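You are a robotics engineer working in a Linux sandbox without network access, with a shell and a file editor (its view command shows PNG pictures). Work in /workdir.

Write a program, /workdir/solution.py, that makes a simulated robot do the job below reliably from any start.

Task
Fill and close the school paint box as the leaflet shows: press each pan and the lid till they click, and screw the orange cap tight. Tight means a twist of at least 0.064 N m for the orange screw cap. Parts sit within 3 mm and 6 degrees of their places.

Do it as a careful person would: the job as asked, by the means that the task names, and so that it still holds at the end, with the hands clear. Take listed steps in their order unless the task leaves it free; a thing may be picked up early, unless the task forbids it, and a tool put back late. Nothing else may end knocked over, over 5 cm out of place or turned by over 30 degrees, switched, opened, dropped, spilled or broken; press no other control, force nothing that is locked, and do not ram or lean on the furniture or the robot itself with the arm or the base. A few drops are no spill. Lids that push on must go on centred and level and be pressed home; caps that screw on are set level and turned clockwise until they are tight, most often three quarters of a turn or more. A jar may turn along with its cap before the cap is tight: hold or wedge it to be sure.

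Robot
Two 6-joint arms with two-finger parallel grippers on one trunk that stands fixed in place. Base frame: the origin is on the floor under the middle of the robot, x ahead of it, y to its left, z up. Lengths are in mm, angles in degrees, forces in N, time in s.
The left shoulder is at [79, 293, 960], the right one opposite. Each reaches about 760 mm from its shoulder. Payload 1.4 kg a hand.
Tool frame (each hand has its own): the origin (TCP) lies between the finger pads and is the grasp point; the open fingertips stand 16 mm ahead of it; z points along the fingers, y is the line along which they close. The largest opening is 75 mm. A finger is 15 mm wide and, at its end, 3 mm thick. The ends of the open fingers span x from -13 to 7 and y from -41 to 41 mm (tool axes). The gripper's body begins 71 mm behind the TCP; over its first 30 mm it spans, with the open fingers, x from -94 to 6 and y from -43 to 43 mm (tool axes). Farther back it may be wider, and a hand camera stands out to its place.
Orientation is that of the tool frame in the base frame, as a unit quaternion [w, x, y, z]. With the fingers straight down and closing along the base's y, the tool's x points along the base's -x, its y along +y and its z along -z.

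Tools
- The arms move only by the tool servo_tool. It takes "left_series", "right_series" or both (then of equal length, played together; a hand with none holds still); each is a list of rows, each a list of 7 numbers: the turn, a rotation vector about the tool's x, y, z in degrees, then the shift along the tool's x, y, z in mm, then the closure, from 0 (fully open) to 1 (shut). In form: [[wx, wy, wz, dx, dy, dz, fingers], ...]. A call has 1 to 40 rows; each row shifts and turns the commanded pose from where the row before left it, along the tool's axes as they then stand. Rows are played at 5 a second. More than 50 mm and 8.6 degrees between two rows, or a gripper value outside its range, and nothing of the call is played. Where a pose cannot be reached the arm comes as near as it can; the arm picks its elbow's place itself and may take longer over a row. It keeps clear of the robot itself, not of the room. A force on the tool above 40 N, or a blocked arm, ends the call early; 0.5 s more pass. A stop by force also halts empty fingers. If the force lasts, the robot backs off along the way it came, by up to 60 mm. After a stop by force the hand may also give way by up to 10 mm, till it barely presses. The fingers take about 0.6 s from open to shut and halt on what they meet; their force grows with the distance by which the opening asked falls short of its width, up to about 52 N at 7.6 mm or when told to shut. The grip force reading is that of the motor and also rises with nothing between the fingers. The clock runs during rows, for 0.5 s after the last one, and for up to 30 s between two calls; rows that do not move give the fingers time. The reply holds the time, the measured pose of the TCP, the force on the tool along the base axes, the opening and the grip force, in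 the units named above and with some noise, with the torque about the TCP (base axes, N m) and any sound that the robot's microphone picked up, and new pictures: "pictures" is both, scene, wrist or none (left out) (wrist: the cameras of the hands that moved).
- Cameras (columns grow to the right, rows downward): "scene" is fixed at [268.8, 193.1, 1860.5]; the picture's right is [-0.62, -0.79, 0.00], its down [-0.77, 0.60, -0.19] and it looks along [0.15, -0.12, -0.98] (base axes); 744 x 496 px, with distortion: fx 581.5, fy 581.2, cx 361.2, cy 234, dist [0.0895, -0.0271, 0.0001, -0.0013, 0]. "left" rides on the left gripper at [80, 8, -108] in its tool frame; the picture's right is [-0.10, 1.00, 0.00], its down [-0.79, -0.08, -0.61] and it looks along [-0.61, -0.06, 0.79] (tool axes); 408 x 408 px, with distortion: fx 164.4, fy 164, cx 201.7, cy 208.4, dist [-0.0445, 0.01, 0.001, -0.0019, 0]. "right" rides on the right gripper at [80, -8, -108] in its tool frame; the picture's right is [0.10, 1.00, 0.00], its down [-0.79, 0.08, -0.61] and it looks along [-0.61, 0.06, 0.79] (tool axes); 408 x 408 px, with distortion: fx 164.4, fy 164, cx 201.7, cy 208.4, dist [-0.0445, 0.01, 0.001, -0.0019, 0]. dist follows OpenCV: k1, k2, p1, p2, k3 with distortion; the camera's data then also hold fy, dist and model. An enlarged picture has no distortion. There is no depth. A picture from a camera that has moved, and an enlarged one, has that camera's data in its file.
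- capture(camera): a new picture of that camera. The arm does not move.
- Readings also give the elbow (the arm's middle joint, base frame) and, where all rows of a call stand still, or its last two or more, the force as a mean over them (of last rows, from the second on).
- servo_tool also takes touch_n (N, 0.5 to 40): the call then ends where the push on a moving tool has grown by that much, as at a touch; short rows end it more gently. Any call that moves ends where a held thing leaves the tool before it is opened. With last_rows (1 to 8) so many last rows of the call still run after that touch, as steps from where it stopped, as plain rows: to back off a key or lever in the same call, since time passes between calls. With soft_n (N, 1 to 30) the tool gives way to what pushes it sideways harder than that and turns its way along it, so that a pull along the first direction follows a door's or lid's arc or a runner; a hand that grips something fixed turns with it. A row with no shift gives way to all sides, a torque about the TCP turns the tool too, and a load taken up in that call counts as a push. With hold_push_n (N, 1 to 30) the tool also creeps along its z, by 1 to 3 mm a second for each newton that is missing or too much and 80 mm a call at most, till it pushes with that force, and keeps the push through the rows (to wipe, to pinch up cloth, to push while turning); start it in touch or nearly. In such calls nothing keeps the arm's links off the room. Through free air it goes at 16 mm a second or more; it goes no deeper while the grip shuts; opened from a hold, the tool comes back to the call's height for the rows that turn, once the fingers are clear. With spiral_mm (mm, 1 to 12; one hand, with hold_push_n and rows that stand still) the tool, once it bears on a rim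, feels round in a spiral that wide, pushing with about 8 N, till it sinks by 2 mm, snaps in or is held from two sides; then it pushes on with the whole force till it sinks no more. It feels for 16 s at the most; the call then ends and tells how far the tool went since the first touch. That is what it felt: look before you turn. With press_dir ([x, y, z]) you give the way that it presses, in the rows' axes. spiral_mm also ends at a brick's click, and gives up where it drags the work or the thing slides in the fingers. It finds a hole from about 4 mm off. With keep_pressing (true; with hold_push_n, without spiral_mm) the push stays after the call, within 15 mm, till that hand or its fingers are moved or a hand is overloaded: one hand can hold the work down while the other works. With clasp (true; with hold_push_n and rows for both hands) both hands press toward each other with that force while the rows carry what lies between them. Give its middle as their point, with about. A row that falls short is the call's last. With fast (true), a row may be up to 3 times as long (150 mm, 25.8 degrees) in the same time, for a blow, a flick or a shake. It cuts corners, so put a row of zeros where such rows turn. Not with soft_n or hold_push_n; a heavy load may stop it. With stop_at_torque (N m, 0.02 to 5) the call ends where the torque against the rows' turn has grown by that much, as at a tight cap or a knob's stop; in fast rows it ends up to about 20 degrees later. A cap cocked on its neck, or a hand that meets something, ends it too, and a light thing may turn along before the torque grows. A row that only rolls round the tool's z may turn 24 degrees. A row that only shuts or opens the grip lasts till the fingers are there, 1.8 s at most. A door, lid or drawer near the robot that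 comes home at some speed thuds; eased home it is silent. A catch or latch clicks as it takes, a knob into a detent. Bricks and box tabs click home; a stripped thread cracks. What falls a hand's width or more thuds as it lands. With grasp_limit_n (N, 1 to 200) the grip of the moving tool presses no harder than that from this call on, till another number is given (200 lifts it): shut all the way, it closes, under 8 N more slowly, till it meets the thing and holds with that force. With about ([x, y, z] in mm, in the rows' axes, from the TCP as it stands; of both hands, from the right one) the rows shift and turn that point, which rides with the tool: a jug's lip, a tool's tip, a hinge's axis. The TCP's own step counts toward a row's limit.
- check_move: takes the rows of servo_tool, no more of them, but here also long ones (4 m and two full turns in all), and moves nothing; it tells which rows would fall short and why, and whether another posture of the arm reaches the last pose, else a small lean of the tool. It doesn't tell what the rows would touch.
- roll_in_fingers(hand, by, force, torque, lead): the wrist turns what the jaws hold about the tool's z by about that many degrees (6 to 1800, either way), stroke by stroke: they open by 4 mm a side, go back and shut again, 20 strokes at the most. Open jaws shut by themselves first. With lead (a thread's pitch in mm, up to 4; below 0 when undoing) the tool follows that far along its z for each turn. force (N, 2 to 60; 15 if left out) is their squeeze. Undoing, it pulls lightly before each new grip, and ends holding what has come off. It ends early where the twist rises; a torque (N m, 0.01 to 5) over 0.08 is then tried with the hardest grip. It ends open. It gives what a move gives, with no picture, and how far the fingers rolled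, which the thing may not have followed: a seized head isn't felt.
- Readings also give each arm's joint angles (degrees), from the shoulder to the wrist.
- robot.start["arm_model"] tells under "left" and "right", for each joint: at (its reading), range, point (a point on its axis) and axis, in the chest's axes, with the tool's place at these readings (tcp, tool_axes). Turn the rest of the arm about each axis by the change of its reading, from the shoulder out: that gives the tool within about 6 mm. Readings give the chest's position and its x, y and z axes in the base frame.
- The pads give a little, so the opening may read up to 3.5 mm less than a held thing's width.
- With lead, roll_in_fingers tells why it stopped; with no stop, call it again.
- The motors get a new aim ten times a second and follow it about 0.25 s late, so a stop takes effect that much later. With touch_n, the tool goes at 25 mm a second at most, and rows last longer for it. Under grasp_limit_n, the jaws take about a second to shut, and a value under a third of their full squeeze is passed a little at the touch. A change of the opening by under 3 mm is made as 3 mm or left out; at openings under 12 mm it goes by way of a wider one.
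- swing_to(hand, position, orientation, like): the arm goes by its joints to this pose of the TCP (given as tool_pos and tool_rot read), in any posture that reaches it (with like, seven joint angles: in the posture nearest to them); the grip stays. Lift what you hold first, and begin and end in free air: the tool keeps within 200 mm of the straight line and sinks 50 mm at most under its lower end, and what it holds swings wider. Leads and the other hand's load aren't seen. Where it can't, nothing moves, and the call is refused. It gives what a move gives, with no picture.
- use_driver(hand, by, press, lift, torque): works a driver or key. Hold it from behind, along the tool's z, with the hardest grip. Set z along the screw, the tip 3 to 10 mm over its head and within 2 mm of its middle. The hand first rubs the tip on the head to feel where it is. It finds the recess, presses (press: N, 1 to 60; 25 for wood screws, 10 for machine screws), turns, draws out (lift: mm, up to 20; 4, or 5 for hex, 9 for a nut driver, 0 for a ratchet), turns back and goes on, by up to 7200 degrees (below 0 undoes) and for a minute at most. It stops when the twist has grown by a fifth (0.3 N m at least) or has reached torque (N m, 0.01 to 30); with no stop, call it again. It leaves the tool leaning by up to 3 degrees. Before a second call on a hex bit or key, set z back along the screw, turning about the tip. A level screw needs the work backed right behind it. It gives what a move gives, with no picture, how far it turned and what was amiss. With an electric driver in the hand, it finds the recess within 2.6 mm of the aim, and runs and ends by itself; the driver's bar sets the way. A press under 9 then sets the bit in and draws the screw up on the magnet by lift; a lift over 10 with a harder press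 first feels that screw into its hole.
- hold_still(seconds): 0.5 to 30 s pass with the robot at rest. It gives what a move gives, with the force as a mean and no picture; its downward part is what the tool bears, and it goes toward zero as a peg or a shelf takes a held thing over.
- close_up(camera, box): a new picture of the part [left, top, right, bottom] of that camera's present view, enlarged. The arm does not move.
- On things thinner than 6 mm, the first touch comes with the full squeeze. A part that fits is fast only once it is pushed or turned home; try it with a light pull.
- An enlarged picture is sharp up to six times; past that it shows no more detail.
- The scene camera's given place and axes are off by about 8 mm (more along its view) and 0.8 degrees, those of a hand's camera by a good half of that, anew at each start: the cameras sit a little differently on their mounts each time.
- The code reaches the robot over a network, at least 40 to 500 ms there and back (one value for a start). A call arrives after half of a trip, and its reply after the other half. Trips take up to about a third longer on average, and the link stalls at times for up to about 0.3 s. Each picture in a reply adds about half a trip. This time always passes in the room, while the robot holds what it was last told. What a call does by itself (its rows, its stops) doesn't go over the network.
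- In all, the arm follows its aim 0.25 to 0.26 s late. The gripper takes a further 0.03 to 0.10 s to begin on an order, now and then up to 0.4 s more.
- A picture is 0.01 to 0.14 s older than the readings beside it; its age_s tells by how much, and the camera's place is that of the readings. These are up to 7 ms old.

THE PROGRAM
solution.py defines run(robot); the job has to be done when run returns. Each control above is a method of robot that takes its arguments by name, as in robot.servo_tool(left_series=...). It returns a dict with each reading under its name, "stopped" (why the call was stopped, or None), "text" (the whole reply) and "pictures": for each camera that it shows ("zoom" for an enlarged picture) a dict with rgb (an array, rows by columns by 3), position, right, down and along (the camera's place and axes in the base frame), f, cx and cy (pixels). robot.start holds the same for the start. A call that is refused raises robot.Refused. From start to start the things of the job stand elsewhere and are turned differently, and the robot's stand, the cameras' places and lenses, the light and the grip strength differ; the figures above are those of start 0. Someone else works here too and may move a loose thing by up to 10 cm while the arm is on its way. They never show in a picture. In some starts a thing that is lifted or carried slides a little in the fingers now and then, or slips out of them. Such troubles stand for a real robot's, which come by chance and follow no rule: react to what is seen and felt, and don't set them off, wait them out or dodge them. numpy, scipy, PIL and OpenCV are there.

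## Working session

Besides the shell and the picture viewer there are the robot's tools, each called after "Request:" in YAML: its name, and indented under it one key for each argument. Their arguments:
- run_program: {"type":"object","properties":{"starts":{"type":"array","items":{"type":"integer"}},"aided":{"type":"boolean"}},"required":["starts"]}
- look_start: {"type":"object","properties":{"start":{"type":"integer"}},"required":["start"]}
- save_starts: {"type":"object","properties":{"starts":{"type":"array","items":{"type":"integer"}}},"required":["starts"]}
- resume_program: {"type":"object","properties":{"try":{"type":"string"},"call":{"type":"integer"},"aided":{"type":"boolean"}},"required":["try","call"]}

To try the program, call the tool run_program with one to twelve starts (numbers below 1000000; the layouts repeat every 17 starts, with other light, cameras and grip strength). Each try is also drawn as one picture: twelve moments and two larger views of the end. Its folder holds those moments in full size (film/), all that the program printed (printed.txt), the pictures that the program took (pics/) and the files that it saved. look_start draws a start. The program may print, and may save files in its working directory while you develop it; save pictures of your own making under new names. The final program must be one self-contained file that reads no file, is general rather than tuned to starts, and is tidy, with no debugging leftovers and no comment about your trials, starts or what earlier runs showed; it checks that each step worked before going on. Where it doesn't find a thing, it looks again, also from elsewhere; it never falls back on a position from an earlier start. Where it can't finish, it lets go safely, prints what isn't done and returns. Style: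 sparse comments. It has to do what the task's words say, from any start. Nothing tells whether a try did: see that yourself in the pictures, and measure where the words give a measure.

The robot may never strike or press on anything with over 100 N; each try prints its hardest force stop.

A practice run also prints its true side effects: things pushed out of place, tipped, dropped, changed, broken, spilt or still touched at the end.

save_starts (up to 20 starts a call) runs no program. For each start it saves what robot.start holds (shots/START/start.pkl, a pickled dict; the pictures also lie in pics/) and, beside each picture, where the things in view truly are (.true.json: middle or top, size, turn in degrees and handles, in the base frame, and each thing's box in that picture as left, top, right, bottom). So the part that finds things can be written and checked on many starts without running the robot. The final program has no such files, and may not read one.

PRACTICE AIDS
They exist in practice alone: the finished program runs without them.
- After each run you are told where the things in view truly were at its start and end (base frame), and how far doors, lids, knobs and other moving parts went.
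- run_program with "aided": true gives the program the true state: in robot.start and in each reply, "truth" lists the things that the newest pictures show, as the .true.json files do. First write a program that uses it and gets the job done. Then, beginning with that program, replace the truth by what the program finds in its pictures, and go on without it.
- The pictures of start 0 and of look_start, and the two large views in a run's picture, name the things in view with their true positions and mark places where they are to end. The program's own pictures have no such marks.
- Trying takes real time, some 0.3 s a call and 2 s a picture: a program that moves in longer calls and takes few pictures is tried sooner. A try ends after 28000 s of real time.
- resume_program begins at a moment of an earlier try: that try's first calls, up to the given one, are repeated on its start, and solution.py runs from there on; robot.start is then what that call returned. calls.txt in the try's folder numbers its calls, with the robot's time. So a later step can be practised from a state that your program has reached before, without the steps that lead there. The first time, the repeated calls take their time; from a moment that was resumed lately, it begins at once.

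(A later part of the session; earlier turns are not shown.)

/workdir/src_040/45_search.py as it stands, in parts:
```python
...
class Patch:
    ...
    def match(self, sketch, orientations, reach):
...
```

View /workdir/pics/a.png

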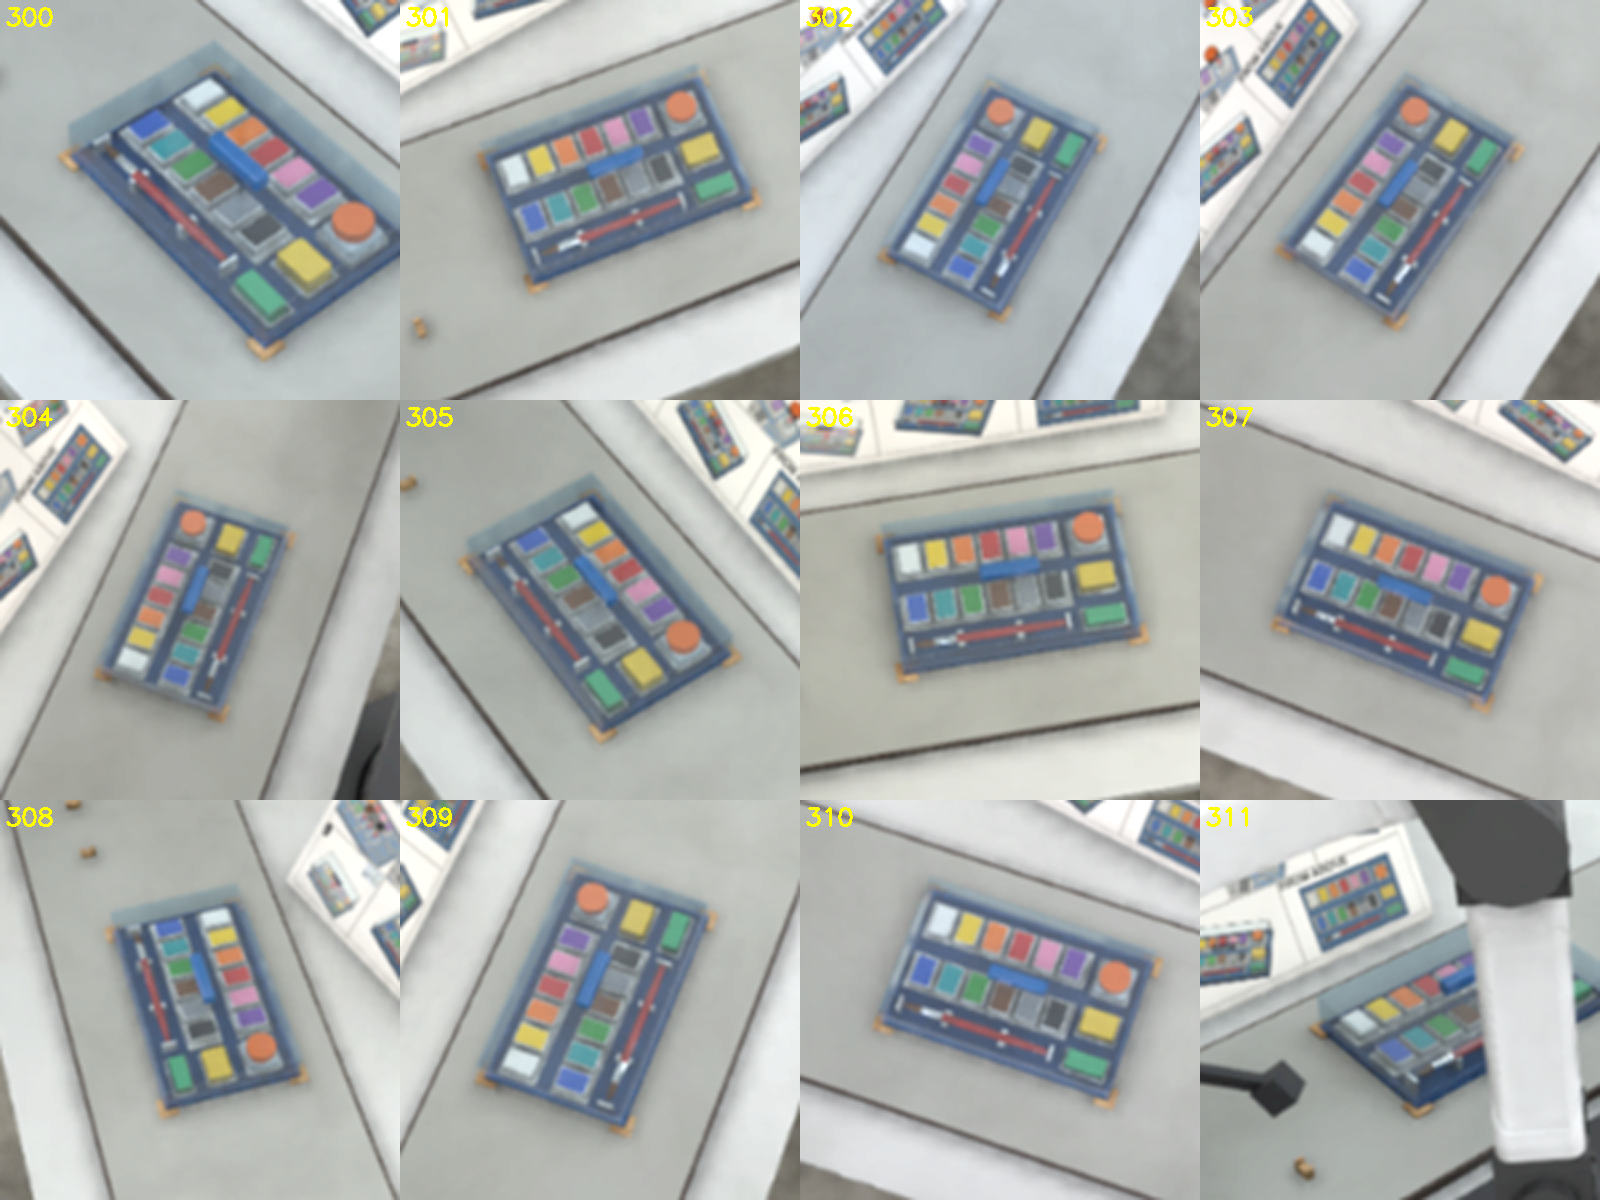

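```bash
cd /workdir && w(){ echo "--- $1"; awk -F'[[|]' -v a=$2 -v b=$3 '$2>=a && $2<=b' runs/046_start$1/trace.txt | grep -v 'box [lr] ' | cut -c1-$4; }; w 309 1085 1200 190; w 302 1330 1375 170; w 305 1325 1520 150 | grep -v "hold \|slid"
```

```text
--- 309
[1091|324]    seat cap 1 0.95 50 [ 0.2 -0.   0.8 -0.7  0.4 -0. ]
[1101|325] **   !! right ['grip', 'turn_cap', 'tighten'] ['stops so far: 6', 'stopped in row 1 (right hand): the held thing left the tool; the commanded pose is now the measured one']
[1101|325]   turned (False, 0) 30.9 [-0.1 -0.1  1.1] [ 0. -1.  0.]
[1101|325]   let_go 50.0 [-0.1 -0.1  1.1] [ 0. -1.  0.] at [ 37.1 -95.2  41.4] yaw 68 w 30.9
[1106|327]    seat cap 1 0.94 50 [ 0.9 -0.2  0.8 -0.8  0.3 -0. ]
[1130|328]   turned (False, 36) 30.7 [-2.  -1.5  1.7] [-1. -5.  3.]
[1130|328]   let_go 50.0 [-2.  -1.5  1.7] [-1. -5.  3.] at [ 32.8 -85.8  39. ] yaw -22 w 30.7
[1137|330]    seat cap 1 0.96 50 [ 0.4 -0.1  0.4 -0.7  0.4 -0. ]
[1160|331]   turned (False, 36) 30.4 [1.6 0.2 4.2] [-2.  3.  5.]
[1160|331]   let_go 50.0 [1.6 0.2 4.2] [-2.  3.  5.] at [ 32.6 -85.1  40.2] yaw -22 w 30.4
[1166|333]    seat cap 1 0.97 50 [ 0.2  0.1  0.1 -0.8  0.4 -0. ]
[1191|334]   turned (False, 36) 30.2 [-1.2 -1.2  1.3] [ 0. -4. 13.]
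[1191|334]   let_go 50.0 [-1.2 -1.2  1.3] [ 0. -4. 13.] at [ 31.3 -84.9  37.9] yaw -22 w 30.2
[1197|336]    seat cap 1 0.94 50 [-0.4 -0.2 -1.  -0.5  0.3  0. ]
--- 302
[1332|398]    seat eraser 1 0.97 32 [ 0.1 -0.2  0.3  0.1  0.   0. ]
[1332|398]  inserted eraser True [0. 0. 0. 0. 0. 0.]
[1334|400]    seat eraser 1 0.97 32 [ 0.1 -0.2  0.1 -0.   0.  -0. ]
[1334|400]    seat eraser 1 0.52 38 [-0.   0.  -0.9 -0.  -0.   0.1]
[1334|400]    seat eraser 1 0.58 38 [-0.1 -0.5 -0.7 -0.  -0.  -0.2]
[1334|400] ===== dabber cpu 61 [197, 189]
[1334|400] plan left at [-152.6  399.4    9. ] w 26.0 tilt 7 cost 5.2 g [  1.5   0.  -15.5] askew 0 margin 38
[1341|401]    track find<take 0.91 58 [-0.3  1.8  0.6  0.4  0.7  0. ] open 39.8
[1343|402]    track find<take 0.9 58 [-1.   0.2  0.4  0.1  0.4  0.1] open 39.8
[1345|403]    track find<take 0.88 58 [ 0.3 -0.4  0.4 -0.1 -0.1 -0.1] open 39.8
[1350|403] **   !! left ['follow', 'slide', 'take'] ['stops so far: 1', 'stopped in row 5 (left hand): the held thing left the tool; the commanded pose is now the measure
[1350|403] ** SETBACK dabber stopped in row 5 (left hand): the held thing left the tool;  follow slide take
[1350|403]   let_go 20 [-0.6 -0.3 -0.7] [-3.  0. -8.] at [-155.6  400.9   51.9] yaw 51 w 0.0
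[1353|403]  look_again dabber [-154.8  402.3   37.1]
[1359|405]   identify [-154.8  402.3    6. ] ('dabber', 0.96, array([-155. ,  401.2,   10.1]), 2)
[1359|405] plan left at [-155.   401.2   10.1] w 36.0 tilt 7 cost 5.9 g [ 0.   1.5 15.5] askew 0 margin 40
[1365|406]    track find<take 0.87 62 [ 1.3  0.4 -0.7  1.  -0.7 -0.7] open 49.9
[1367|407]    track find<take 0.88 62 [ 0.4 -1.5 -0.7  0.5 -0.2 -0. ] open 49.9
[1370|408]    track find<take 0.88 62 [ 0.3 -0.4 -0.7  0.3 -0.1  0.1] open 49.9
[1373|409]    hold take 0.87 43 1 [ 0.3 -0.1  0.1  0.  -0.5 -0.1] open 29.5
[1373|409]  taken 29.5 paint []
[1373|409]  bring put_down [-126.   22.   33.] tilt 7 up [0. 0. 1.]
--- 305
[1327|349]    seat eraser 1 0.94 42 [-0.2  0.1  0.4 -0.  -0.1 -0.3]
[1327|349]  inserted eraser True [0. 0. 0. 0. 0. 0.]
[1337|351]    seat eraser 1 0.98 32 [ 0.4  0.4  0.7  0.1  0.  -0.3]
[1337|351]    seat eraser 1 0.53 38 [ 0.   0.6 -0.5 -0.2 -0.   0.1]
[1337|351]    seat eraser 1 0.53 38 [-0.   0.1 -0.3  0.2 -0.  -0.2]
[1337|351] ===== dabber cpu 50 [196, 184]
[1337|351] plan left at [-170.   371.5    4.9] w 26.0 tilt 26 cost 2.3 g [  2.2  -0.  -16.4] askew 0 margin 16
[1344|352]    track find<take 0.91 58 [-0.5  0.3  0.   0.1 -0.   0. ] open 44.8
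[1346|352] **   !! left ['follow', 'settle', 'take'] ["left hand out of reach, approached as far as the arm can: row 1 (row 1: the arm would meet the 
[1346|352] ** SETBACK dabber out of reach follow settle take
[1348|352]  look_again dabber [-170.   371.5    4.9]
[1354|354]   identify [-170.   371.5    6. ] ('dabber', 0.99, array([-171.8,  372.1,    4.4]), 20)
[1354|354] plan left at [-171.8  372.1    4.4] w 36.0 tilt 18 cost 3.5 g [-0.   2.2 16.4] askew 0 margin 15
[1361|355]    track find<take 0.85 62 [-0.   1.6 -0.1 -0.9 -0.9 -0.2] open 50.9
[1363|356]    track find<take 0.85 62 [-0.3 -0.  -0.1 -0.2  0.   0. ] open 50.9
[1365|357]    track find<take 0.87 62 [ 0.4 -0.3  0.2 -0.3 -0.1 -0.1] open 50.9
[1369|358]  taken 27.9 paint []
[1369|358]  bring insert [ -9. -88.  42.] tilt 9 up [0. 0. 1.]
[1380|362]   offset line_up [-1.5 -0.1 -2.8  0.5  0.4 -0.1] F [0.5 0.1 0.4]
[1382|364]   offset line_up [-0.9 -0.6 -1.   0.3  0.1  0. ] F [-4.3  3.   0. ]
[1385|366]   offset line_up [-1.1 -1.4 -0.3 -0.2  0.1 -0.1] F [-1.   0.5  0.5]
[1388|368]   offset line_up [-0.6 -0.7  0.  -0.2  0.2 -0. ] F [0.1 0.6 1.2]
[1394|370]   offset feel_in [-0.2  0.1 -4.4 -0.2  0.2 -0. ] F [-6.1  5.2  3.3]
[1398|372]   offset feel_in [-0.5  0.1 -3.7 -0.1 -0.3 -0.1] F [ 0.4 -0.9  3.7]
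[1402|374]   offset feel_in [ 0.4 -0.6 -3.3 -0.1 -0.7 -0.2] F [0.8 0.4 2.9]
[1406|376]   offset feel_in [-0.8  0.3 -2.5  0.2 -0.7 -0.1] F [ 1.2 -1.4  3.2]
[1406|376]   let_go 46.0 [ 1.2 -1.4  3.2] [9. 7. 1.] at [-11.5 -88.   31.7] yaw 0 w 27.9
[1412|378]    seat dabber 1 0.9 36 [ 0.4  0.2  1.7 -0.1 -0.  -0.1]
[1412|378]  inserted dabber True [0. 0. 0. 0. 0. 0.]
[1421|380]    seat dabber 1 0.91 36 [ 0.5 -0.3  1.9  0.1 -0.1 -0.1]
[1421|380]    seat dabber 1 0.5 40 [ 0.2  0.2  0.4 -0.   0.  -0.1]
[1421|380]    seat dabber 1 0.53 40 [ 0.1 -0.6  0.5 -0.1  0.  -0.5]
[1421|380] ===== lid cpu 54 [199, 193]
[1423|382]    seat cap 1 0.99 50 [ 0.1  0.1 -0.5 -0.2  0.5 -0. ]
[1423|382]  stayed cap True False
[1434|384]    seat brush 1 0.94 84 [-0.2 -0.2  0.1 -0.1  0.  -0.2]
[1434|384]  stayed brush True False
[1444|386]    seat eraser 1 0.99 28 [-0.4  0.7  0.6 -0.1 -0.  -0.2]
[1444|386]  stayed eraser True False
[1445|388]    seat dabber 1 0.25 42 [ 0.1  0.3  0.6 -0.1 -0.1  0.8]
[1445|388] **  stayed dabber False False
[1445|388] ===== dabber cpu 55 [199, 193]
[1447|388]  look_again dabber [ -9. -88.  13.]
[1456|394]    seat dabber 3 0.73 86 [ 0.  -0.2  2.1  0.  -0.2 -0.3]
[1456|394]    track views_of<look_in_box 0.83 36 [-0.7  0.5  2.1  0.2  9.4 -1.9] open 74.9
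[1456|394]    track views_of<look_in_box 0.82 45 [ 0.1 -0.3  6.1  4.  -2.7 -1.4] open 74.9
[1456|394]    track views_of<look_in_box 0.87 34 [ 0.5  1.3 -0.4 -5.3  4.2  0.5] open 74.9
[1456|394]    track views_of<look_in_box 0.94 46 [ 0.8 -0.2  1.6  0.   6.4 -0.2] open 74.9
[1456|394]    track views_of<look_in_box 0.95 46 [ 0.7 -0.2  1.6  0.   6.5 -0.3] open 74.9
[1456|394]    track views_of<look_in_box 0.95 46 [ 0.8 -0.2  1.6  0.   6.4 -0.3] open 74.9
[1456|394]    track views_of<look_in_box 0.72 65 [1.1 2.4 0.7 1.  4.5 0.4] open 74.9
[1456|394]    track views_of<look_in_box 0.72 65 [1.1 2.4 0.7 1.  4.5 0.4] open 74.9
[1456|394]    track views_of<look_in_box 0.72 65 [1.1 2.4 0.7 1.  4.5 0.4] open 74.9
[1456|394]   in_box True [ -9.1 -87.9  16.5] [ 0.7 26.3 96.5]
[1456|394] plan left at [ -9.1 -87.9  16.5] w 36.0 tilt 7 cost 3.0 g [ -0.   -4.4 -17.7] askew 0 margin 7
[1466|396]    track find<take 0.84 62 [ 0.6  0.2 -0.8 -0.6 -1.7 -0.2] open 50.0
[1470|397]    track find<take 0.84 62 [ 0.7 -0.4 -0.3 -0.1 -0.8 -0.1] open 50.0
[1471|398]    track find<take 0.82 62 [ 0.1 -0.3 -0.2  0.1 -0.7  0. ] open 50.0
[1475|399]  taken 27.4 paint []
[1475|399]  bring insert [ -9. -88.  42.] tilt 22 up [ 0.  0. -1.]
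[1481|403]   offset line_up [-1.8  1.1 -4.3  0.4  0.6  0.3] F [-0.5  0.   0.7]
[1484|405]   offset line_up [ 0.4 -0.3  0.5 -0.1 -0.3 -0.1] F [-0.5  0.7  0.6]
[1487|407]   offset feel_in [ 0.3 -0.1  0.7  0.1 -0.  -0.1] F [0.1 0.9 2. ]
[1487|407]   let_go 46.0 [0.1 0.9 2. ] [ 7.  4. -1.] at [-14.6 -89.   33.9] yaw 0 w 27.4
[1493|409]    seat dabber 1 0.98 36 [ 0.5 -0.8  0.8 -0.1 -0.1  0.5]
[1493|409]  inserted dabber True [0. 0. 0. 0. 0. 0.]
[1502|411]    seat dabber 1 0.99 36 [ 0.4 -0.7  0.4 -0.1 -0.1  0.4]
[1502|411]    seat dabber 1 0.55 40 [-0.2 -0.1 -0.9 -0.2 -0.   0.1]
[1502|411]    seat dabber 1 0.59 40 [-0.1 -1.2 -1.   0.1 -0.1 -0. ]
[1502|411] plan left at [ 41.9 281.7  19.5] w 60.0 tilt 7 cost 0.3 g [-1.8 -0.  38.1] askew 0 margin 24
[1510|412]    track find<take 0.67 266 [ 0.2  0.4 -0.1  0.2 -0.1  0.1] open 75.0
[1513|413]    track find<take 0.64 260 [-0.   1.9 -0.4 -0.   0.1  0.2] open 75.0
[1516|414]    track find<take 0.62 257 [ 0.1  0.4 -0.5  0.  -0.1  0.1] open 75.0
[1520|415]  taken 59.5 paint []
[1520|415]  bring insert [ 0.   0.  90.5] tilt 8 up [0. 0. 1.]
```

```bash
cd /workdir && w(){ echo "--- $1"; awk -F'[[|]' -v a=$2 -v b=$3 '$2>=a && $2<=b' runs/046_start$1/trace.txt | grep -v 'box [lr] ' | cut -c1-$4; }; w 310 1650 1700 150; w 310 1215 1250 150; w 308 1635 1690 150; w 302 1270 1295 150; grep '\*\*' runs/046_start303/trace.txt | cut -c1-250
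```

```text
--- 310
[1654|399]    track find<take 0.98 50 [ 0.1 -0.1  0.2 -0.  -0.  -0.1] open 51.1
[1658|400]    track find<take 0.98 50 [ 0.  -0.4 -0.  -0.1 -0.1 -0.1] open 51.1
[1662|401]    hold take 0.9 39 1 [ 0.1 -0.1  0.5 -0.1 -0.6 -0. ] open 29.2
[1662|401]  taken 29.2 paint []
[1662|401]  bring put_down [-120.  -134.    36.1] tilt 52 up [0.  0.3 1. ]
[1670|402]    slid? 0.67 45 [-0.8 -0.2 -0.7 -0.1 15.5  0.1]
[1670|402]    hold bring 0.67 45 1 [-0.8 -0.3 -0.8 -0.1 15.6  0.1] open 28.1
[1674|402] ** SETBACK dabber something is in the way transfer advance persist
[1676|402]  bring put_down [-120.  -188.    38.3] tilt 53 up [0.  0.5 0.9]
[1680|403]    slid? 0.73 39 [  1.4  -0.2   1.1  -0.  -12.1  -0. ]
[1680|403]    hold bring 0.74 39 1 [  1.4  -0.2   1.1  -0.  -12.2  -0. ] open 28.1
[1683|403]   let_go 52.0 [-0.5  1.6  1.4] [6. 3. 0.] at [-124.2 -181.    28.9] yaw -60 w 28.1
[1689|403]  look_again dabber [-120.9 -188.1   14.3]
--- 310
[1218|302]    hold offset 0.76 83 4 [ 0.1 -0.  -0.1 -0.  -0.1 -0. ] open 33.1
[1218|303]   offset feel_in [-0.7 -0.1 -1.1  0.1 -0.  -0. ] F [-1.5 -1.4  1.8]
[1218|303]   let_go 44.0 [-1.5 -1.4  1.8] [-10.   3.   4.] at [ 39.7 -94.9  30.3] yaw -90 w 33.1
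[1224|305]    seat well 1 0.56 27 [ 0.1 -0.1 -0.2  0.   0.1 -0. ]
[1224|305] ** SETBACK water well the part may not be in its place transfer advance persist
[1227|305]  look_again well [ 39.  -88.   16.5]
[1237|311]    seat well 3 0.95 79 [ 0.5  0.1  1.  -0.2  0.1 -0. ]
[1237|311]   in_box True [ 39.5 -87.9  17.5] [ -0.2  -0.3 100. ]
[1240|313]    seat well 1 0.98 27 [ 0.3 -0.   1.2 -0.   0.   0. ]
[1240|313]    seat well 1 0.31 27 [-0.5  0.3 -2.  -0.1 -0.1 -0. ]
[1240|313]    seat well 1 0.38 27 [-0.5 -0.2 -2.1  0.1 -0.1  0. ]
[1240|313] ===== cap cpu 52 [187, 183]
[1240|313] plan right at [-125.9  -65.4    5.3] w 31.7 tilt 14 cost 0.8 g [ 0.   3.  16.1] askew 0 margin 38
[1244|314]    track find<take 0.93 62 [ 0.4 -0.1  1.3 -0.2 -0.6 -0. ] open 46.0
[1247|315]    track find<take 0.89 62 [-0.8  0.5  0.9 -0.2 -0.1  0. ] open 46.0
[1249|316]    track find<take 0.85 64 [-0.9  0.6  1.1 -0.1 -0.   0. ] open 46.0
--- 308
[1636|340]    slid? 0.58 95 [ 0.1 -0.3 -2.5 -0.1 -4.7 -0.1]
[1636|340]    hold offset 0.67 84 4 [-0.   0.   0.1 -0.1 -0.1  0. ] open 33.0
[1636|341]   offset feel_in [ 1.   0.6 -1.9 -0.6  1.1  0. ] F [-1.   0.8  0.7]
[1636|341]   let_go 44.0 [-1.   0.8  0.7] [-1. -2.  1.] at [ 41.2 -86.8  31.1] yaw -1 w 33.0
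[1645|343]    seat well 1 0.36 27 [ 0.  -0.1  0.1  0.1  0.  -0. ]
[1645|343] ** SETBACK water well the part may not be in its place transfer advance persist
[1648|343]  look_again well [ 39.  -88.   16.5]
[1664|349]    seat well 3 0.23 81 [ 0.   0.5  0.1 -0.4 -0.   0. ]
[1664|349]    track views_of<look_in_box 0.68 111 [  0.9   0.3   4.5  -0.3 -14.6   0. ] open 75.0
[1664|349]    track views_of<look_in_box 0.67 111 [  0.9   0.3   4.5  -0.3 -14.6   0. ] open 75.0
[1664|349]    track views_of<look_in_box 0.68 111 [  0.9   0.3   4.5  -0.3 -14.6   0. ] open 75.0
[1664|349]    track views_of<look_in_box 0.66 110 [ 0.   4.2 -3.1 -1.7 -5.8  4.6] open 75.0
[1664|349]    track views_of<look_in_box 0.83 126 [  1.    0.2   5.1  -0.7 -16.3  -0.4] open 75.0
[1664|349]    track views_of<look_in_box 0.66 110 [ 0.   4.2 -3.1 -1.7 -5.8  4.6] open 75.0
[1664|349]    track views_of<look_in_box 0.58 107 [  1.6   2.9   3.6  -0.8 -12.2  -3.1] open 75.0
[1664|349]    track views_of<look_in_box 0.7 103 [ -0.4  -1.9   5.5  -3.2 -13.8  -3. ] open 75.0
[1664|349]    track views_of<look_in_box 0.64 117 [  0.2  -0.3   4.9  -3.1 -13.3   4.1] open 75.0
[1664|349]   in_box True [ 39.9 -87.7  21.4] [27.6 -0.9 96.1]
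[1664|349] plan right at [ 39.9 -87.7  21.4] w 34.0 tilt 54 cost 8.6 g [-7. -0. 14.] askew 0 margin 40
[1670|351]    track find<take 0.68 114 [ 1.1  0.3 -0.6  0.1  1.   0.1] open 47.1
[1675|352]    track find<take 0.7 114 [ 2.1 -1.1  0.  -0.3  0.6 -0.3] open 47.1
[1682|353]    track find<take 0.72 89 [ 0.9 -0.8  0.   0.4 -0.7  0. ] open 47.1
[1688|354]    track find<take 0.73 77 [-0.2  1.9  1.1 -0.4  1.4 -0. ] open 47.1
--- 302
[1272|371]    hold offset 0.87 58 4 [ 0.1 -0.   0.2  0.   0.1  0. ] open 7.9
[1272|372]   offset feel_in [-0.  -0.1 -1.  -0.  -0.1  0.1] F [-1.9  0.4  1.6]
[1272|372]   let_go 18.6 [-1.9  0.4  1.6] [ 1.  4. -1.] at [-53.   39.8  28.1] yaw -90 w 7.9
[1278|374]    seat brush 1 0.84 88 [-0.5  0.   0.3 -0.3  0.  -0.3]
[1278|374] ** SETBACK brush the part may not be in its place transfer advance persist
[1280|374]  look_again brush [-53.   28.   16.4]
[620|162] **   !! left ['follow', 'let_go', 'release'] ['heard: pop']
[621|162] **   !! left ['grip', 'let_go', 'release'] ["left hand out of reach, approached as far as the arm can: row 1 (row 1: the arm can't take that pose from this posture; short by 0.0 mm and 3.0 degrees)"]
[625|162] **  poke red pan
[695|178] **  poke pink pan
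[763|194] **   !! right ['grip', 'let_go', 'release'] ["right hand out of reach, approached as far as the arm can: row 1 (row 1: the arm can't take that pose from this posture; short by 0.0 mm and 4.0 degrees)", 'stops so far: 2']
[1200|306] **   !! right ['grip', 'let_go', 'release'] ["right hand out of reach, approached as far as the arm can: row 1 (row 1: the arm can't take that pose from this posture; short by 0.0 mm and 3.0 degrees)", 'stops so far: 2']
[1257|323] **   !! right ['grip', 'let_go', 'release'] ["right hand out of reach, approached as far as the arm can: row 1 (row 1: the arm can't take that pose from this posture; short by 0.0 mm and 3.0 degrees)", 'stops so far: 2']
[1456|395] **  inserted water well False [-161.   -25.5    0.2   47.5   83.8  -47.5]
[1473|398] ** replan
[1551|429] **  inserted water well False [ -27.  -142.9    0.7    0.1    6.    10. ]
[1666|468] ** SETBACK cap the part may not be in its place transfer advance persist
[1668|468] **   !! right ['follow', 'slide', 'recover'] ['right hand out of reach, approached as far as the arm can: row 3 (row 3: the arm is stretched; short by 12.0 mm and 0.0 degrees)', 'stops so far: 3, the hardest at 40 N', 'stopped in row 3 (ri
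[2247|602] **   !! left ['grip', 'let_go', 'release'] ["left hand out of reach, approached as far as the arm can: row 1 (row 1: the arm can't take that pose from this posture; short by 0.0 mm and 4.0 degrees)", 'stops so far: 3, the hardest at 40 N']
```

```bash
cd /workdir && grep -n "def seat_fit" -A14 src/45_search.py src/*.py | head -24; cat > dev/h1.py <<'E'
import glob,re,collections,numpy as np
S=collections.defaultdict(list); R=collections.defaultdict(list)
for r in sorted(glob.glob('runs/03[6-9]_*')+glob.glob('runs/04*')):
    try: L=open(r+'/trace.txt').read().split('\n')
    except: continue
    pat=re.compile(r'\[(\d+)\|(\d+)\]\s+seat (\w+) 1 ([\d.]+) (\d+) \[(.*)\]')
    M=[pat.match(l) for l in L]
    for i in range(len(L)-3):
        if M[i] and M[i+1] and M[i+2] and M[i][2]==M[i+2][2] and not (M[i-1] and M[i-1][2]==M[i][2]):
            d=list(map(float,M[i][6].split())); S[M[i][3]].append((d[2],float(M[i][4]),max(float(M[i+1][4]),float(M[i+2][4])),r[5:],M[i][1]))
        if M[i] and 'stayed' in L[i+1]:
            d=list(map(float,M[i][6].split())); R[M[i][3]].append((float(M[i][4]),d[2],r[5:],M[i][1]))
for k,v in S.items():
    v.sort(); print(k,len(v),np.quantile([a[0] for a in v],[0,.1,.5,.9]).round(1),v[-7:])
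    print('   low share',sorted(v,key=lambda a:a[1])[:6])
for k,v in R.items():
    v.sort(); print('review',k,len(v),v[:6])
E
python dev/h1.py
```

```text
src/45_search.py:123:def seat_fit(shape, terrain, views, place):
src/45_search.py-124-    """How well a part shows right at a place, going only by those of its edges whose look is known."""
src/45_search.py-125-    def model(view, _):
src/45_search.py-126-        edges = unhidden(shape, terrain)(view, place)
src/45_search.py-127-        return edges[edges.sign != 0]
src/45_search.py-128-    return Fit(model, views, place, sigmas((0.7, 0.7, 1.2), 1.2), (3, 2, 1.5, 1, 0.7))
src/45_search.py-129-
src/45_search.py-130-
src/45_search.py-131-def track(shape, view, place, spread, axis, model, reach=12):
src/45_search.py-132-    """Finds a part near where it was, when it may have shifted, and turned a little about an axis."""
src/45_search.py-133-    reaches = (4, 3, 2, 1, 0.7) if shape in SKETCHES else (9, 6, 4, 3, 2, 1)
src/45_search.py-134-    fits = [Fit(model, [view], place, spread, reaches)]
src/45_search.py-135-    if fits[0].share < 0.85:
src/45_search.py-136-        if shape in SKETCHES:
src/45_search.py-137-            ways = rot(axis, np.arange(-24, 25, 6) * DEG) @ place[:3, :3]
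--
src/45_search.py:123:def seat_fit(shape, terrain, views, place):
src/45_search.py-124-    """How well a part shows right at a place, going only by those of its edges whose look is known."""
src/45_search.py-125-    def model(view, _):
src/45_search.py-126-        edges = unhidden(shape, terrain)(view, place)
src/45_search.py-127-        return edges[edges.sign != 0]
src/45_search.py-128-    return Fit(model, views, place, sigmas((0.7, 0.7, 1.2), 1.2), (3, 2, 1.5, 1, 0.7))
src/45_search.py-129-
src/45_search.py-130-
well 70 [-0.1  0.4  0.9  1.3] [(1.3, 0.97, 0.32, '039_start219', '823'), (1.3, 0.99, 0.4, '045_start285', '1128'), (1.4, 0.98, 0.3, '044_start266', '1155'), (1.4, 0.98, 0.3, '044_start267', '1614'), (1.4, 0.98, 0.32, '040_start232', '1617'), (1.7, 0.96, 0.27, '045_start288', '1194'), (2.0, 0.98, 0.39, '039_start216', '1319')]
   low share [(0.1, 0.16, 0.22, '044_start274', '1203'), (-0.1, 0.94, 0.29, '039_start204', '1280'), (1.0, 0.95, 0.15, '045_start278', '1395'), (1.3, 0.95, 0.34, '045_start277', '1188'), (1.7, 0.96, 0.27, '045_start288', '1194'), (0.4, 0.97, 0.14, '038_start200', '976')]
brush 80 [0.1 0.7 1.1 1.4] [(1.4, 0.96, 0.9, '045_start272', '1634'), (1.5, 0.92, 0.89, '044_start268', '1382'), (1.5, 0.93, 0.83, '044_start261', '1642'), (1.5, 0.95, 0.88, '038_start186', '1364'), (1.8, 0.96, 0.88, '045_start279', '1935'), (1.8, 0.98, 0.92, '039_start211', '1554'), (2.9, 0.88, 0.84, '045_start280', '2064')]
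   low share [(0.5, 0.82, 0.75, '045_start170', '2081'), (0.5, 0.85, 0.7, '045_start282', '1574'), (1.2, 0.85, 0.77, '045_start278', '2156'), (0.9, 0.86, 0.86, '045_start260', '1508'), (1.2, 0.86, 0.85, '044_start267', '2096'), (1.3, 0.86, 0.81, '040_start241', '1429')]
eraser 80 [-0.4  0.1  0.7  1.1] [(1.2, 0.94, 0.55, '044_start276', '1760'), (1.3, 0.86, 0.48, '039_start216', '1816'), (1.3, 0.86, 0.49, '039_start215', '2480'), (1.4, 0.77, 0.46, '039_start206', '2409'), (1.4, 0.87, 0.47, '046_start306', '1591'), (1.5, 0.81, 0.53, '046_start308', '2366'), (1.7, 0.79, 0.45, '045_start170', '1866')]
   low share [(1.4, 0.77, 0.46, '039_start206', '2409'), (1.7, 0.79, 0.45, '045_start170', '1866'), (0.6, 0.81, 0.46, '045_start282', '1579'), (1.5, 0.81, 0.53, '046_start308', '2366'), (0.7, 0.82, 0.44, '045_start280', '2078'), (0.6, 0.84, 0.44, '045_start277', '1642')]
dabber 81 [-0.1  0.2  0.6  1.1] [(1.1, 0.96, 0.57, '040_start241', '1656'), (1.1, 0.97, 0.59, '045_start279', '1770'), (1.2, 0.96, 0.58, '045_start279', '1947'), (1.2, 0.96, 0.64, '040_start212', '1999'), (1.3, 0.96, 0.43, '038_start193', '2047'), (1.4, 0.96, 0.57, '044_start275', '1456'), (1.9, 0.91, 0.53, '046_start305', '1421')]
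   low share [(0.5, 0.71, 0.43, '045_start282', '1584'), (1.1, 0.91, 0.56, '045_start277', '1710'), (1.9, 0.91, 0.53, '046_start305', '1421'), (0.3, 0.92, 0.45, '045_start278', '2180'), (1.0, 0.92, 0.55, '045_start288', '1896'), (0.2, 0.93, 0.5, '045_start278', '2054')]
review cap 34 [(0.68, -0.5, '045_start277', '1715'), (0.76, -0.5, '046_start311', '1197'), (0.81, -0.5, '045_start285', '1713'), (0.82, 0.5, '045_start281', '1844'), (0.84, -0.4, '045_start285', '1642'), (0.87, -0.4, '046_start302', '1445')]
review brush 34 [(0.08, -0.0, '045_start279', '1847'), (0.19, 0.3, '045_start280', '2064'), (0.22, -1.2, '045_start170', '2081'), (0.23, -1.0, '045_start282', '1574'), (0.3, -0.7, '045_start285', '1722'), (0.77, -1.5, '045_start278', '2156')]
review eraser 34 [(0.41, -0.5, '045_start280', '2078'), (0.44, -0.6, '045_start284', '2482'), (0.46, -0.7, '045_start282', '1579'), (0.47, -0.7, '045_start278', '2170'), (0.5, -0.4, '045_start272', '1886'), (0.53, -0.7, '045_start281', '1875')]
review dabber 34 [(0.25, 0.6, '046_start305', '1445'), (0.41, -1.1, '045_start170', '2103'), (0.43, -0.7, '045_start282', '1584'), (0.45, -1.1, '045_start278', '2180'), (0.5, -1.1, '045_start260', '1529'), (0.55, -1.0, '045_start272', '1895')]
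```

```bash
cd /workdir && grep -ho "heard: [a-z, ]*" runs/04*/trace.txt | sort | uniq -c | sort -rn | head; python dev/build.py && python - <<'E'
import ast,collections,re
src=open('solution.py').read(); t=ast.parse(src)
loads=collections.Counter(); stores={}
for n in ast.walk(t):
    if isinstance(n,ast.Name):
        if isinstance(n.ctx,ast.Load): loads[n.id]+=1
        else: stores.setdefault(n.id,n.lineno)
    elif isinstance(n,ast.Attribute):
        if isinstance(n.ctx,ast.Load): loads[n.attr]+=1
        else: stores.setdefault(n.attr,n.lineno)
    elif isinstance(n,(ast.FunctionDef,ast.ClassDef)): stores.setdefault(n.name,n.lineno)
    elif isinstance(n,ast.arg): stores.setdefault(n.arg,n.lineno)
    elif isinstance(n,ast.alias): stores.setdefault((n.asname or n.name).split('.')[0],0)
print([(k,v) for k,v in stores.items() if not loads[k]])
for f in ast.walk(t):
    if isinstance(f,ast.FunctionDef):
        used={n.id for n in ast.walk(f) if isinstance(n,ast.Name) and isinstance(n.ctx,ast.Load)}
        st={n.id for n in ast.walk(f) if isinstance(n,ast.Name) and isinstance(n.ctx,ast.Store)}|{a.arg for a in f.args.args}
        u=st-used-{'_','self'}
        if u: print(f.name,u)
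print(max(map(len,src.split('\n'))), len(re.findall(r'\.fit\b',src)), re.findall(r'open\(|truth|print\(',src))
E
cat src/00_head.py src/10_geom.py src/15_calib.py src/25_hand.py
```

```text
    632 heard: snap
     11 heard: pop
2375 lines
[('__len__', 340), ('__getitem__', 343), ('_', 248)]
hides {'eye'}
hides {'eye'}
136 1 ['print(']
"""Fill and close the school paint box.

All work is done in the box's frame: the origin lies under the middle of the box on the
board, x points away from the robot, y to its left. Poses are 4 x 4 matrices, in mm.
"""
import collections
import contextlib
import functools
import itertools
import re

import cv2
import numpy as np
from scipy import ndimage
from scipy.optimize import linear_sum_assignment
from scipy.spatial.transform import Rotation

X, Y, Z = np.eye(3)
DEG = np.pi / 180
HANDS = ("left", "right")
SIDE = {"left": 1, "right": -1}


class Failure(Exception):
    """The job cannot be carried on."""


class Setback(Exception):
    """A step went wrong, but can be tried again."""


# ---------------------------------------------------------------- geometry

def unit(v):
    v = np.asarray(v, float)
    return v / np.maximum(np.linalg.norm(v, axis=-1, keepdims=True), 1e-12)


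def pose(rot=None, pos=(0, 0, 0)):
    rot, pos = np.eye(3) if rot is None else np.asarray(rot), np.asarray(pos, float)
    out = np.zeros(np.broadcast_shapes(rot.shape[:-2], pos.shape[:-1]) + (4, 4))
    out[..., :3, :3], out[..., :3, 3], out[..., 3, 3] = rot, pos, 1
    return out


def rot(axis, angle):
    """Rotation matrices about one axis, by angles in radians."""
    k = np.cross(np.eye(3), unit(axis))
    a = np.asarray(angle, float)[..., None, None]
    return np.eye(3) + np.sin(a) * k + (1 - np.cos(a)) * (k @ k)


def exp(vec):
    return cv2.Rodrigues(np.asarray(vec, float))[0]


def log(mat):
    return Rotation.from_matrix(mat[..., :3, :3]).as_rotvec()


def inv(t):
    r = np.swapaxes(t[..., :3, :3], -1, -2)
    return pose(r, -(r @ t[..., :3, 3:])[..., 0])


def apply(t, pts):
    return np.asarray(pts, float) @ np.swapaxes(t[..., :3, :3], -1, -2) + t[..., None, :3, 3]


def moved(t, step):
    """The pose shifted by step[:3] and turned about its own origin by step[3:], in outer axes."""
    step = np.r_[step, np.zeros(6 - len(step))]
    return pose(exp(step[3:]) @ t[:3, :3], t[:3, 3] + step[:3])


def raised(t, height):
    return moved(t, height * Z)


def gap(a, b):
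    """The step that moves pose a to pose b."""
    turn = b[..., :3, :3] @ np.swapaxes(a[..., :3, :3], -1, -2)
    return np.concatenate([b[..., :3, 3] - a[..., :3, 3], log(turn)], -1)


def norm(v):
    return np.linalg.norm(v, axis=-1)


def sigmas(mm, degrees):
    return np.r_[np.broadcast_to(mm, 3), np.broadcast_to(degrees, 3) * DEG]


def batches(items, size):
    return [items[first:first + size] for first in range(0, len(items), size)]


def corners(lo, hi):
    return np.array(list(itertools.product(*zip(lo, hi))), float)


# ---------------------------------------------------------------- arm kinematics

DOWN = np.diag([-1.0, 1.0, -1.0])
UPPER_ARM, FOREARM, ELBOW_BEND, WRIST = 264.0, np.hypot(245, 60), np.arctan2(60, 245), 74.0
FULL_STRETCH = UPPER_ARM + FOREARM + 1
TOOL_OFFSET = np.array([44.0, 0, 166.3])


def arm_root(hand):
    return np.array([60.0, 300.0 * SIDE[hand], 960.0])


def facing(yaw, tilt):
    """Fingers down, then leaned forward by tilt and turned by yaw (degrees)."""
    return rot(Z, np.multiply(yaw, DEG)) @ rot(Y, np.multiply(tilt, -DEG)) @ DOWN


def chain(hand, q, give=0.0):
    """Tool pose in the base frame, with each joint's axis and a point on it.

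    Near full stretch the wrist falls short of what the joints say, the more so the greater give is.
    """
    q = np.moveaxis(np.asarray(q, float), -1, 0)
    spin = rot(Z, q[0])
    out, across = spin[..., 0], spin[..., 1]

    def link(length, from_up):
        return length * (np.sin(from_up)[..., None] * out + np.cos(from_up)[..., None] * Z)

    shoulder = arm_root(hand) + 20 * out
    elbow = shoulder + link(UPPER_ARM, q[1])
    span = elbow + link(FOREARM, q[1] + q[2] - ELBOW_BEND) - shoulder
    wrist = shoulder + span - unit(span) * give ** 2 / 4 / (FULL_STRETCH - norm(span))[..., None]
    centre = wrist + link(WRIST, q[1] + q[2] + q[3])
    pitched = spin @ rot(Y, q[1] + q[2] + q[3] - np.pi)
    turn = pitched @ rot(X, q[4]) @ DOWN @ rot(Z, q[5])
    axes = np.stack([Z + 0 * out, across, across, across, pitched[..., 0], turn[..., 2]], -2)
    points = np.stack([shoulder - 20 * out, shoulder, elbow, wrist, centre, centre], -2)
    return pose(turn, centre + turn @ TOOL_OFFSET), axes, points


def jacobian(hand, q):
    tool, axes, points = chain(hand, q)
    lever = np.cross(axes, tool[..., None, :3, 3] - points)
    return np.swapaxes(np.concatenate([lever, axes], -1), -1, -2)


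def joints(hand, tool, give=0.0, most=FULL_STRETCH):
    """Joint angles for tool poses in the base frame, up to a most stretch, and the stretch that the poses need."""
    turn = tool[..., :3, :3]
    w = tool[..., :3, 3] - turn @ TOOL_OFFSET - arm_root(hand)
    spin = np.arctan2(w[..., 1], w[..., 0])
    local = rot(Z, -spin) @ turn
    pitch = np.arctan2(local[..., 0, 2], -local[..., 2, 2])
    sway = np.arcsin(np.clip(local[..., 1, 2], -1, 1))
    ahead = np.cos(pitch)[..., None] * local[..., 0, :] + np.sin(pitch)[..., None] * local[..., 2, :]
    roll = np.arctan2(ahead[..., 1], -ahead[..., 0])
    r = np.hypot(w[..., 0], w[..., 1]) - 20 - WRIST * np.sin(pitch)
    h = w[..., 2] + WRIST * np.cos(pitch)
    spare = FULL_STRETCH - np.hypot(r, h)
    stretch = FULL_STRETCH - (spare + np.sign(spare) * np.sqrt(np.maximum(spare ** 2 - give ** 2, 0))) / 2
    span = np.minimum(stretch, most)
    bend = np.arccos(np.clip((span ** 2 - UPPER_ARM ** 2 - FOREARM ** 2) / (2 * UPPER_ARM * FOREARM), -1, 1))
    lift = np.arctan2(r, h) - np.arctan2(FOREARM * np.sin(bend), UPPER_ARM + FOREARM * np.cos(bend))
    elbow = bend + ELBOW_BEND
    return np.stack([spin, lift, elbow, np.pi - lift - elbow - pitch, sway, roll], -1), stretch


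# ---------------------------------------------------------------- self-calibration

class Calibration:
    """Where an arm's tool and camera truly are in the box's frame, learnt from what the camera sees.

    The unknowns are the box's pose, the joints' offsets, their sag and the camera's seat.
    For fine work in one posture, a patch takes up what they leave unexplained.
    """

    SPREAD = np.r_[sigmas((30, 30, 15), (0.3, 0.3, 2)), np.multiply((0.4, 0.5, 0.5, 3, 3, 3), DEG),
                   np.multiply((0, 0.05, 0.05, 0.1, 0.1, 0), DEG / 100) + 1e-9, sigmas(4, 0.6)]
    DROOP = np.multiply((0, -0.45, 0.5, 0, 0, 0), DEG)
    SAG = np.multiply((0, 0.17, -0.1, 0.52, 0.61, 0), DEG / 100)
    LEAN = np.multiply((0, 0, 0, 0, 0.6, 0), DEG)
    PLAY = sigmas(0.8, 0.13)

    def __init__(self, hand, box, seat):
        self.hand, self.box, self.seat = hand, box, seat
        self.values, self.spread = np.zeros(24), np.diag(self.SPREAD ** 2)
        self.sightings, self.seat_info = [], np.zeros((6, 6))
        self.seat_sum, self.patch = np.zeros(6), np.eye(4)

    def slack(self, q, values):
        tool, axes, points = chain(self.hand, q)
        weight = apply(tool, [[-40.0, 0, -100]])
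        lever = (np.cross(weight - points, -Z) * axes).sum(-1)
        return self.DROOP + values[6:12] + (self.SAG + values[12:18]) * lever

    @staticmethod
    def give(values):
        return 3.5 * abs(values[9]) / DEG

    def base(self, values):
        return self.patch @ inv(moved(self.box, self.LEAN + values[:6]))

    def tool(self, q, values=None):
        values = self.values if values is None else values
        return self.base(values) @ chain(self.hand, q + self.slack(q, values), self.give(values))[0]

    def mount(self, values=None):
        return moved(self.seat, (self.values if values is None else values)[18:])

    def camera(self, q, values=None):
        return self.tool(q, values) @ self.mount(values)

    def joints(self, tool):
        """The joint readings at which the tool truly has this pose, and how much farther the arm may stretch."""
        give = self.give(self.values)
        q, stretch = joints(self.hand, inv(self.base(self.values)) @ tool, give, FULL_STRETCH - max(5, give / 2))
        return q - self.slack(q, self.values), FULL_STRETCH - max(12, 0.8 * give) - stretch

    def slopes(self, q):
        here = self.camera(q)
        return np.stack([gap(here, self.camera(q, self.values + 1e-5 * e)) / 1e-5 for e in np.eye(24)], -1)

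    def doubt(self, q):
        """Covariance of the camera's pose at these joint readings."""
        slopes = self.slopes(q)
        return slopes @ self.spread @ slopes.T + np.diag(self.PLAY ** 2)

    def pin(self, q, camera):
        patch = camera @ inv(self.camera(q)) @ self.patch
        self.patch = pose(exp(log(patch)), patch[:3, 3])

    def unpin(self):
        self.patch = np.eye(4)

    def add_camera(self, q, camera, info):
        self.sightings.append((q, camera, np.linalg.solve(np.eye(6) + info * self.PLAY ** 2, info)))
        self.solve()

    def add_mount(self, mount, info):
        self.seat_info = self.seat_info + info
        self.seat_sum = self.seat_sum + info @ gap(self.seat, mount)
        self.solve()

    def solve(self):
        self.unpin()
        for _ in range(2 if len(self.sightings) < 8 else 1):
            info, pull = np.diag(self.SPREAD ** -2.0), -self.values / self.SPREAD ** 2
            info[18:, 18:] += self.seat_info
            pull[18:] += self.seat_sum - self.seat_info @ self.values[18:]
            if self.sightings:
                q, seen, trust = map(np.array, zip(*self.sightings))
                slopes, miss = self.slopes(q), gap(self.camera(q), seen)
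                if len(q) > 4:
                    trust = trust / (1 + np.einsum("ni,nij,nj->n", miss, trust, miss) / 30)[:, None, None]
                info += np.einsum("nia,nij,njb->ab", slopes, trust, slopes, optimize=True)
                pull += np.einsum("nia,nij,nj->a", slopes, trust, miss)
            scale = np.outer(self.SPREAD, self.SPREAD)
            self.spread = np.linalg.inv(info * scale) * scale
            self.values = self.values + self.spread @ pull


def carry_over(frm, to):
    """Turns a small step of a rigid thing, given at one point, into its step at another point."""
    out = np.eye(6)
    out[:3, 3:] = np.cross(np.eye(3), to - frm).T
    return out


# ---------------------------------------------------------------- the gripper's shape

OPEN, TIP = 75.0, 16.0
# Cross-sections of a finger in tool axes: z, least x, greatest x, thickness.
FINGER = np.array([[16, -4.3, 5, 3.3], [9, -11.1, 5.5, 4.3], [2, -17.1, 6, 5.1], [-8, -23.8, 6.7, 6.3],
                   [-22, -32.2, 7.5, 9], [-35, -60, 8, 14], [-57, -96, 8, 21]])


def finger_sections(opening):
    """Corner points of both fingers: side, section, corner, xyz."""
    return np.array([[corners((x0, side * opening / 2, z), (x1, side * (opening / 2 + thick), z))[::2]
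                      for z, x0, x1, thick in FINGER] for side in (-1, 1)])


def finger_outline(opening):
    """The open fingers' outline as their own camera sees it."""
    lines = []
    for side, finger in zip((-1, 1), finger_sections(opening)):
        back, front = finger[:5, 0], finger[:4, 3]
        lines += [Edges.line(a, b, Z - X, -1, 2.5) for a, b in zip(back, back[1:])]
        lines += [Edges.line(a, b, side * Y, -1, 1.5) for a, b in zip(front, front[1:])]
        lines += [Edges.line(finger[0, 2], finger[0, 0], Z, -1, 1.8), Edges.line(finger[0, 2], finger[0, 3], Z, -1, 1)]
    return Edges.join(lines)


def hand_points(opening):
    """Points all over the side of the hand that comes near things: fingers, body, camera and wrist."""
    sections = finger_sections(opening)
    levels = np.r_[16:2:-3.5, 2:-22:-6, -22:-58:-11.6]
    shares = np.interp(-levels, -FINGER[:, 0], np.arange(len(FINGER)))
    low, part = np.minimum(shares.astype(int), len(FINGER) - 2), shares[:, None, None]
    rings = sections[:, low] * (1 - part + low[:, None, None]) + sections[:, low + 1] * (part - low[:, None, None])
    flanks = (rings[:, :, :2] + rings[:, :, 2:]) / 2
    body = list(itertools.product((-96, -70, -44, -18, 8), (-46, -28, -9, 9, 28, 46), (-66,)))
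    body += list(itertools.product((-96, -44, 8), (-46, 46), (-105, -165)))
    camera = list(itertools.product((30, 55, 78, 101), (-20, -7, 7, 20), (-99,)))
    camera += list(itertools.product((101,), (-20, 0, 20), (-124,)))
    return np.r_[rings.reshape(-1, 3), flanks.reshape(-1, 3), body, camera]
```

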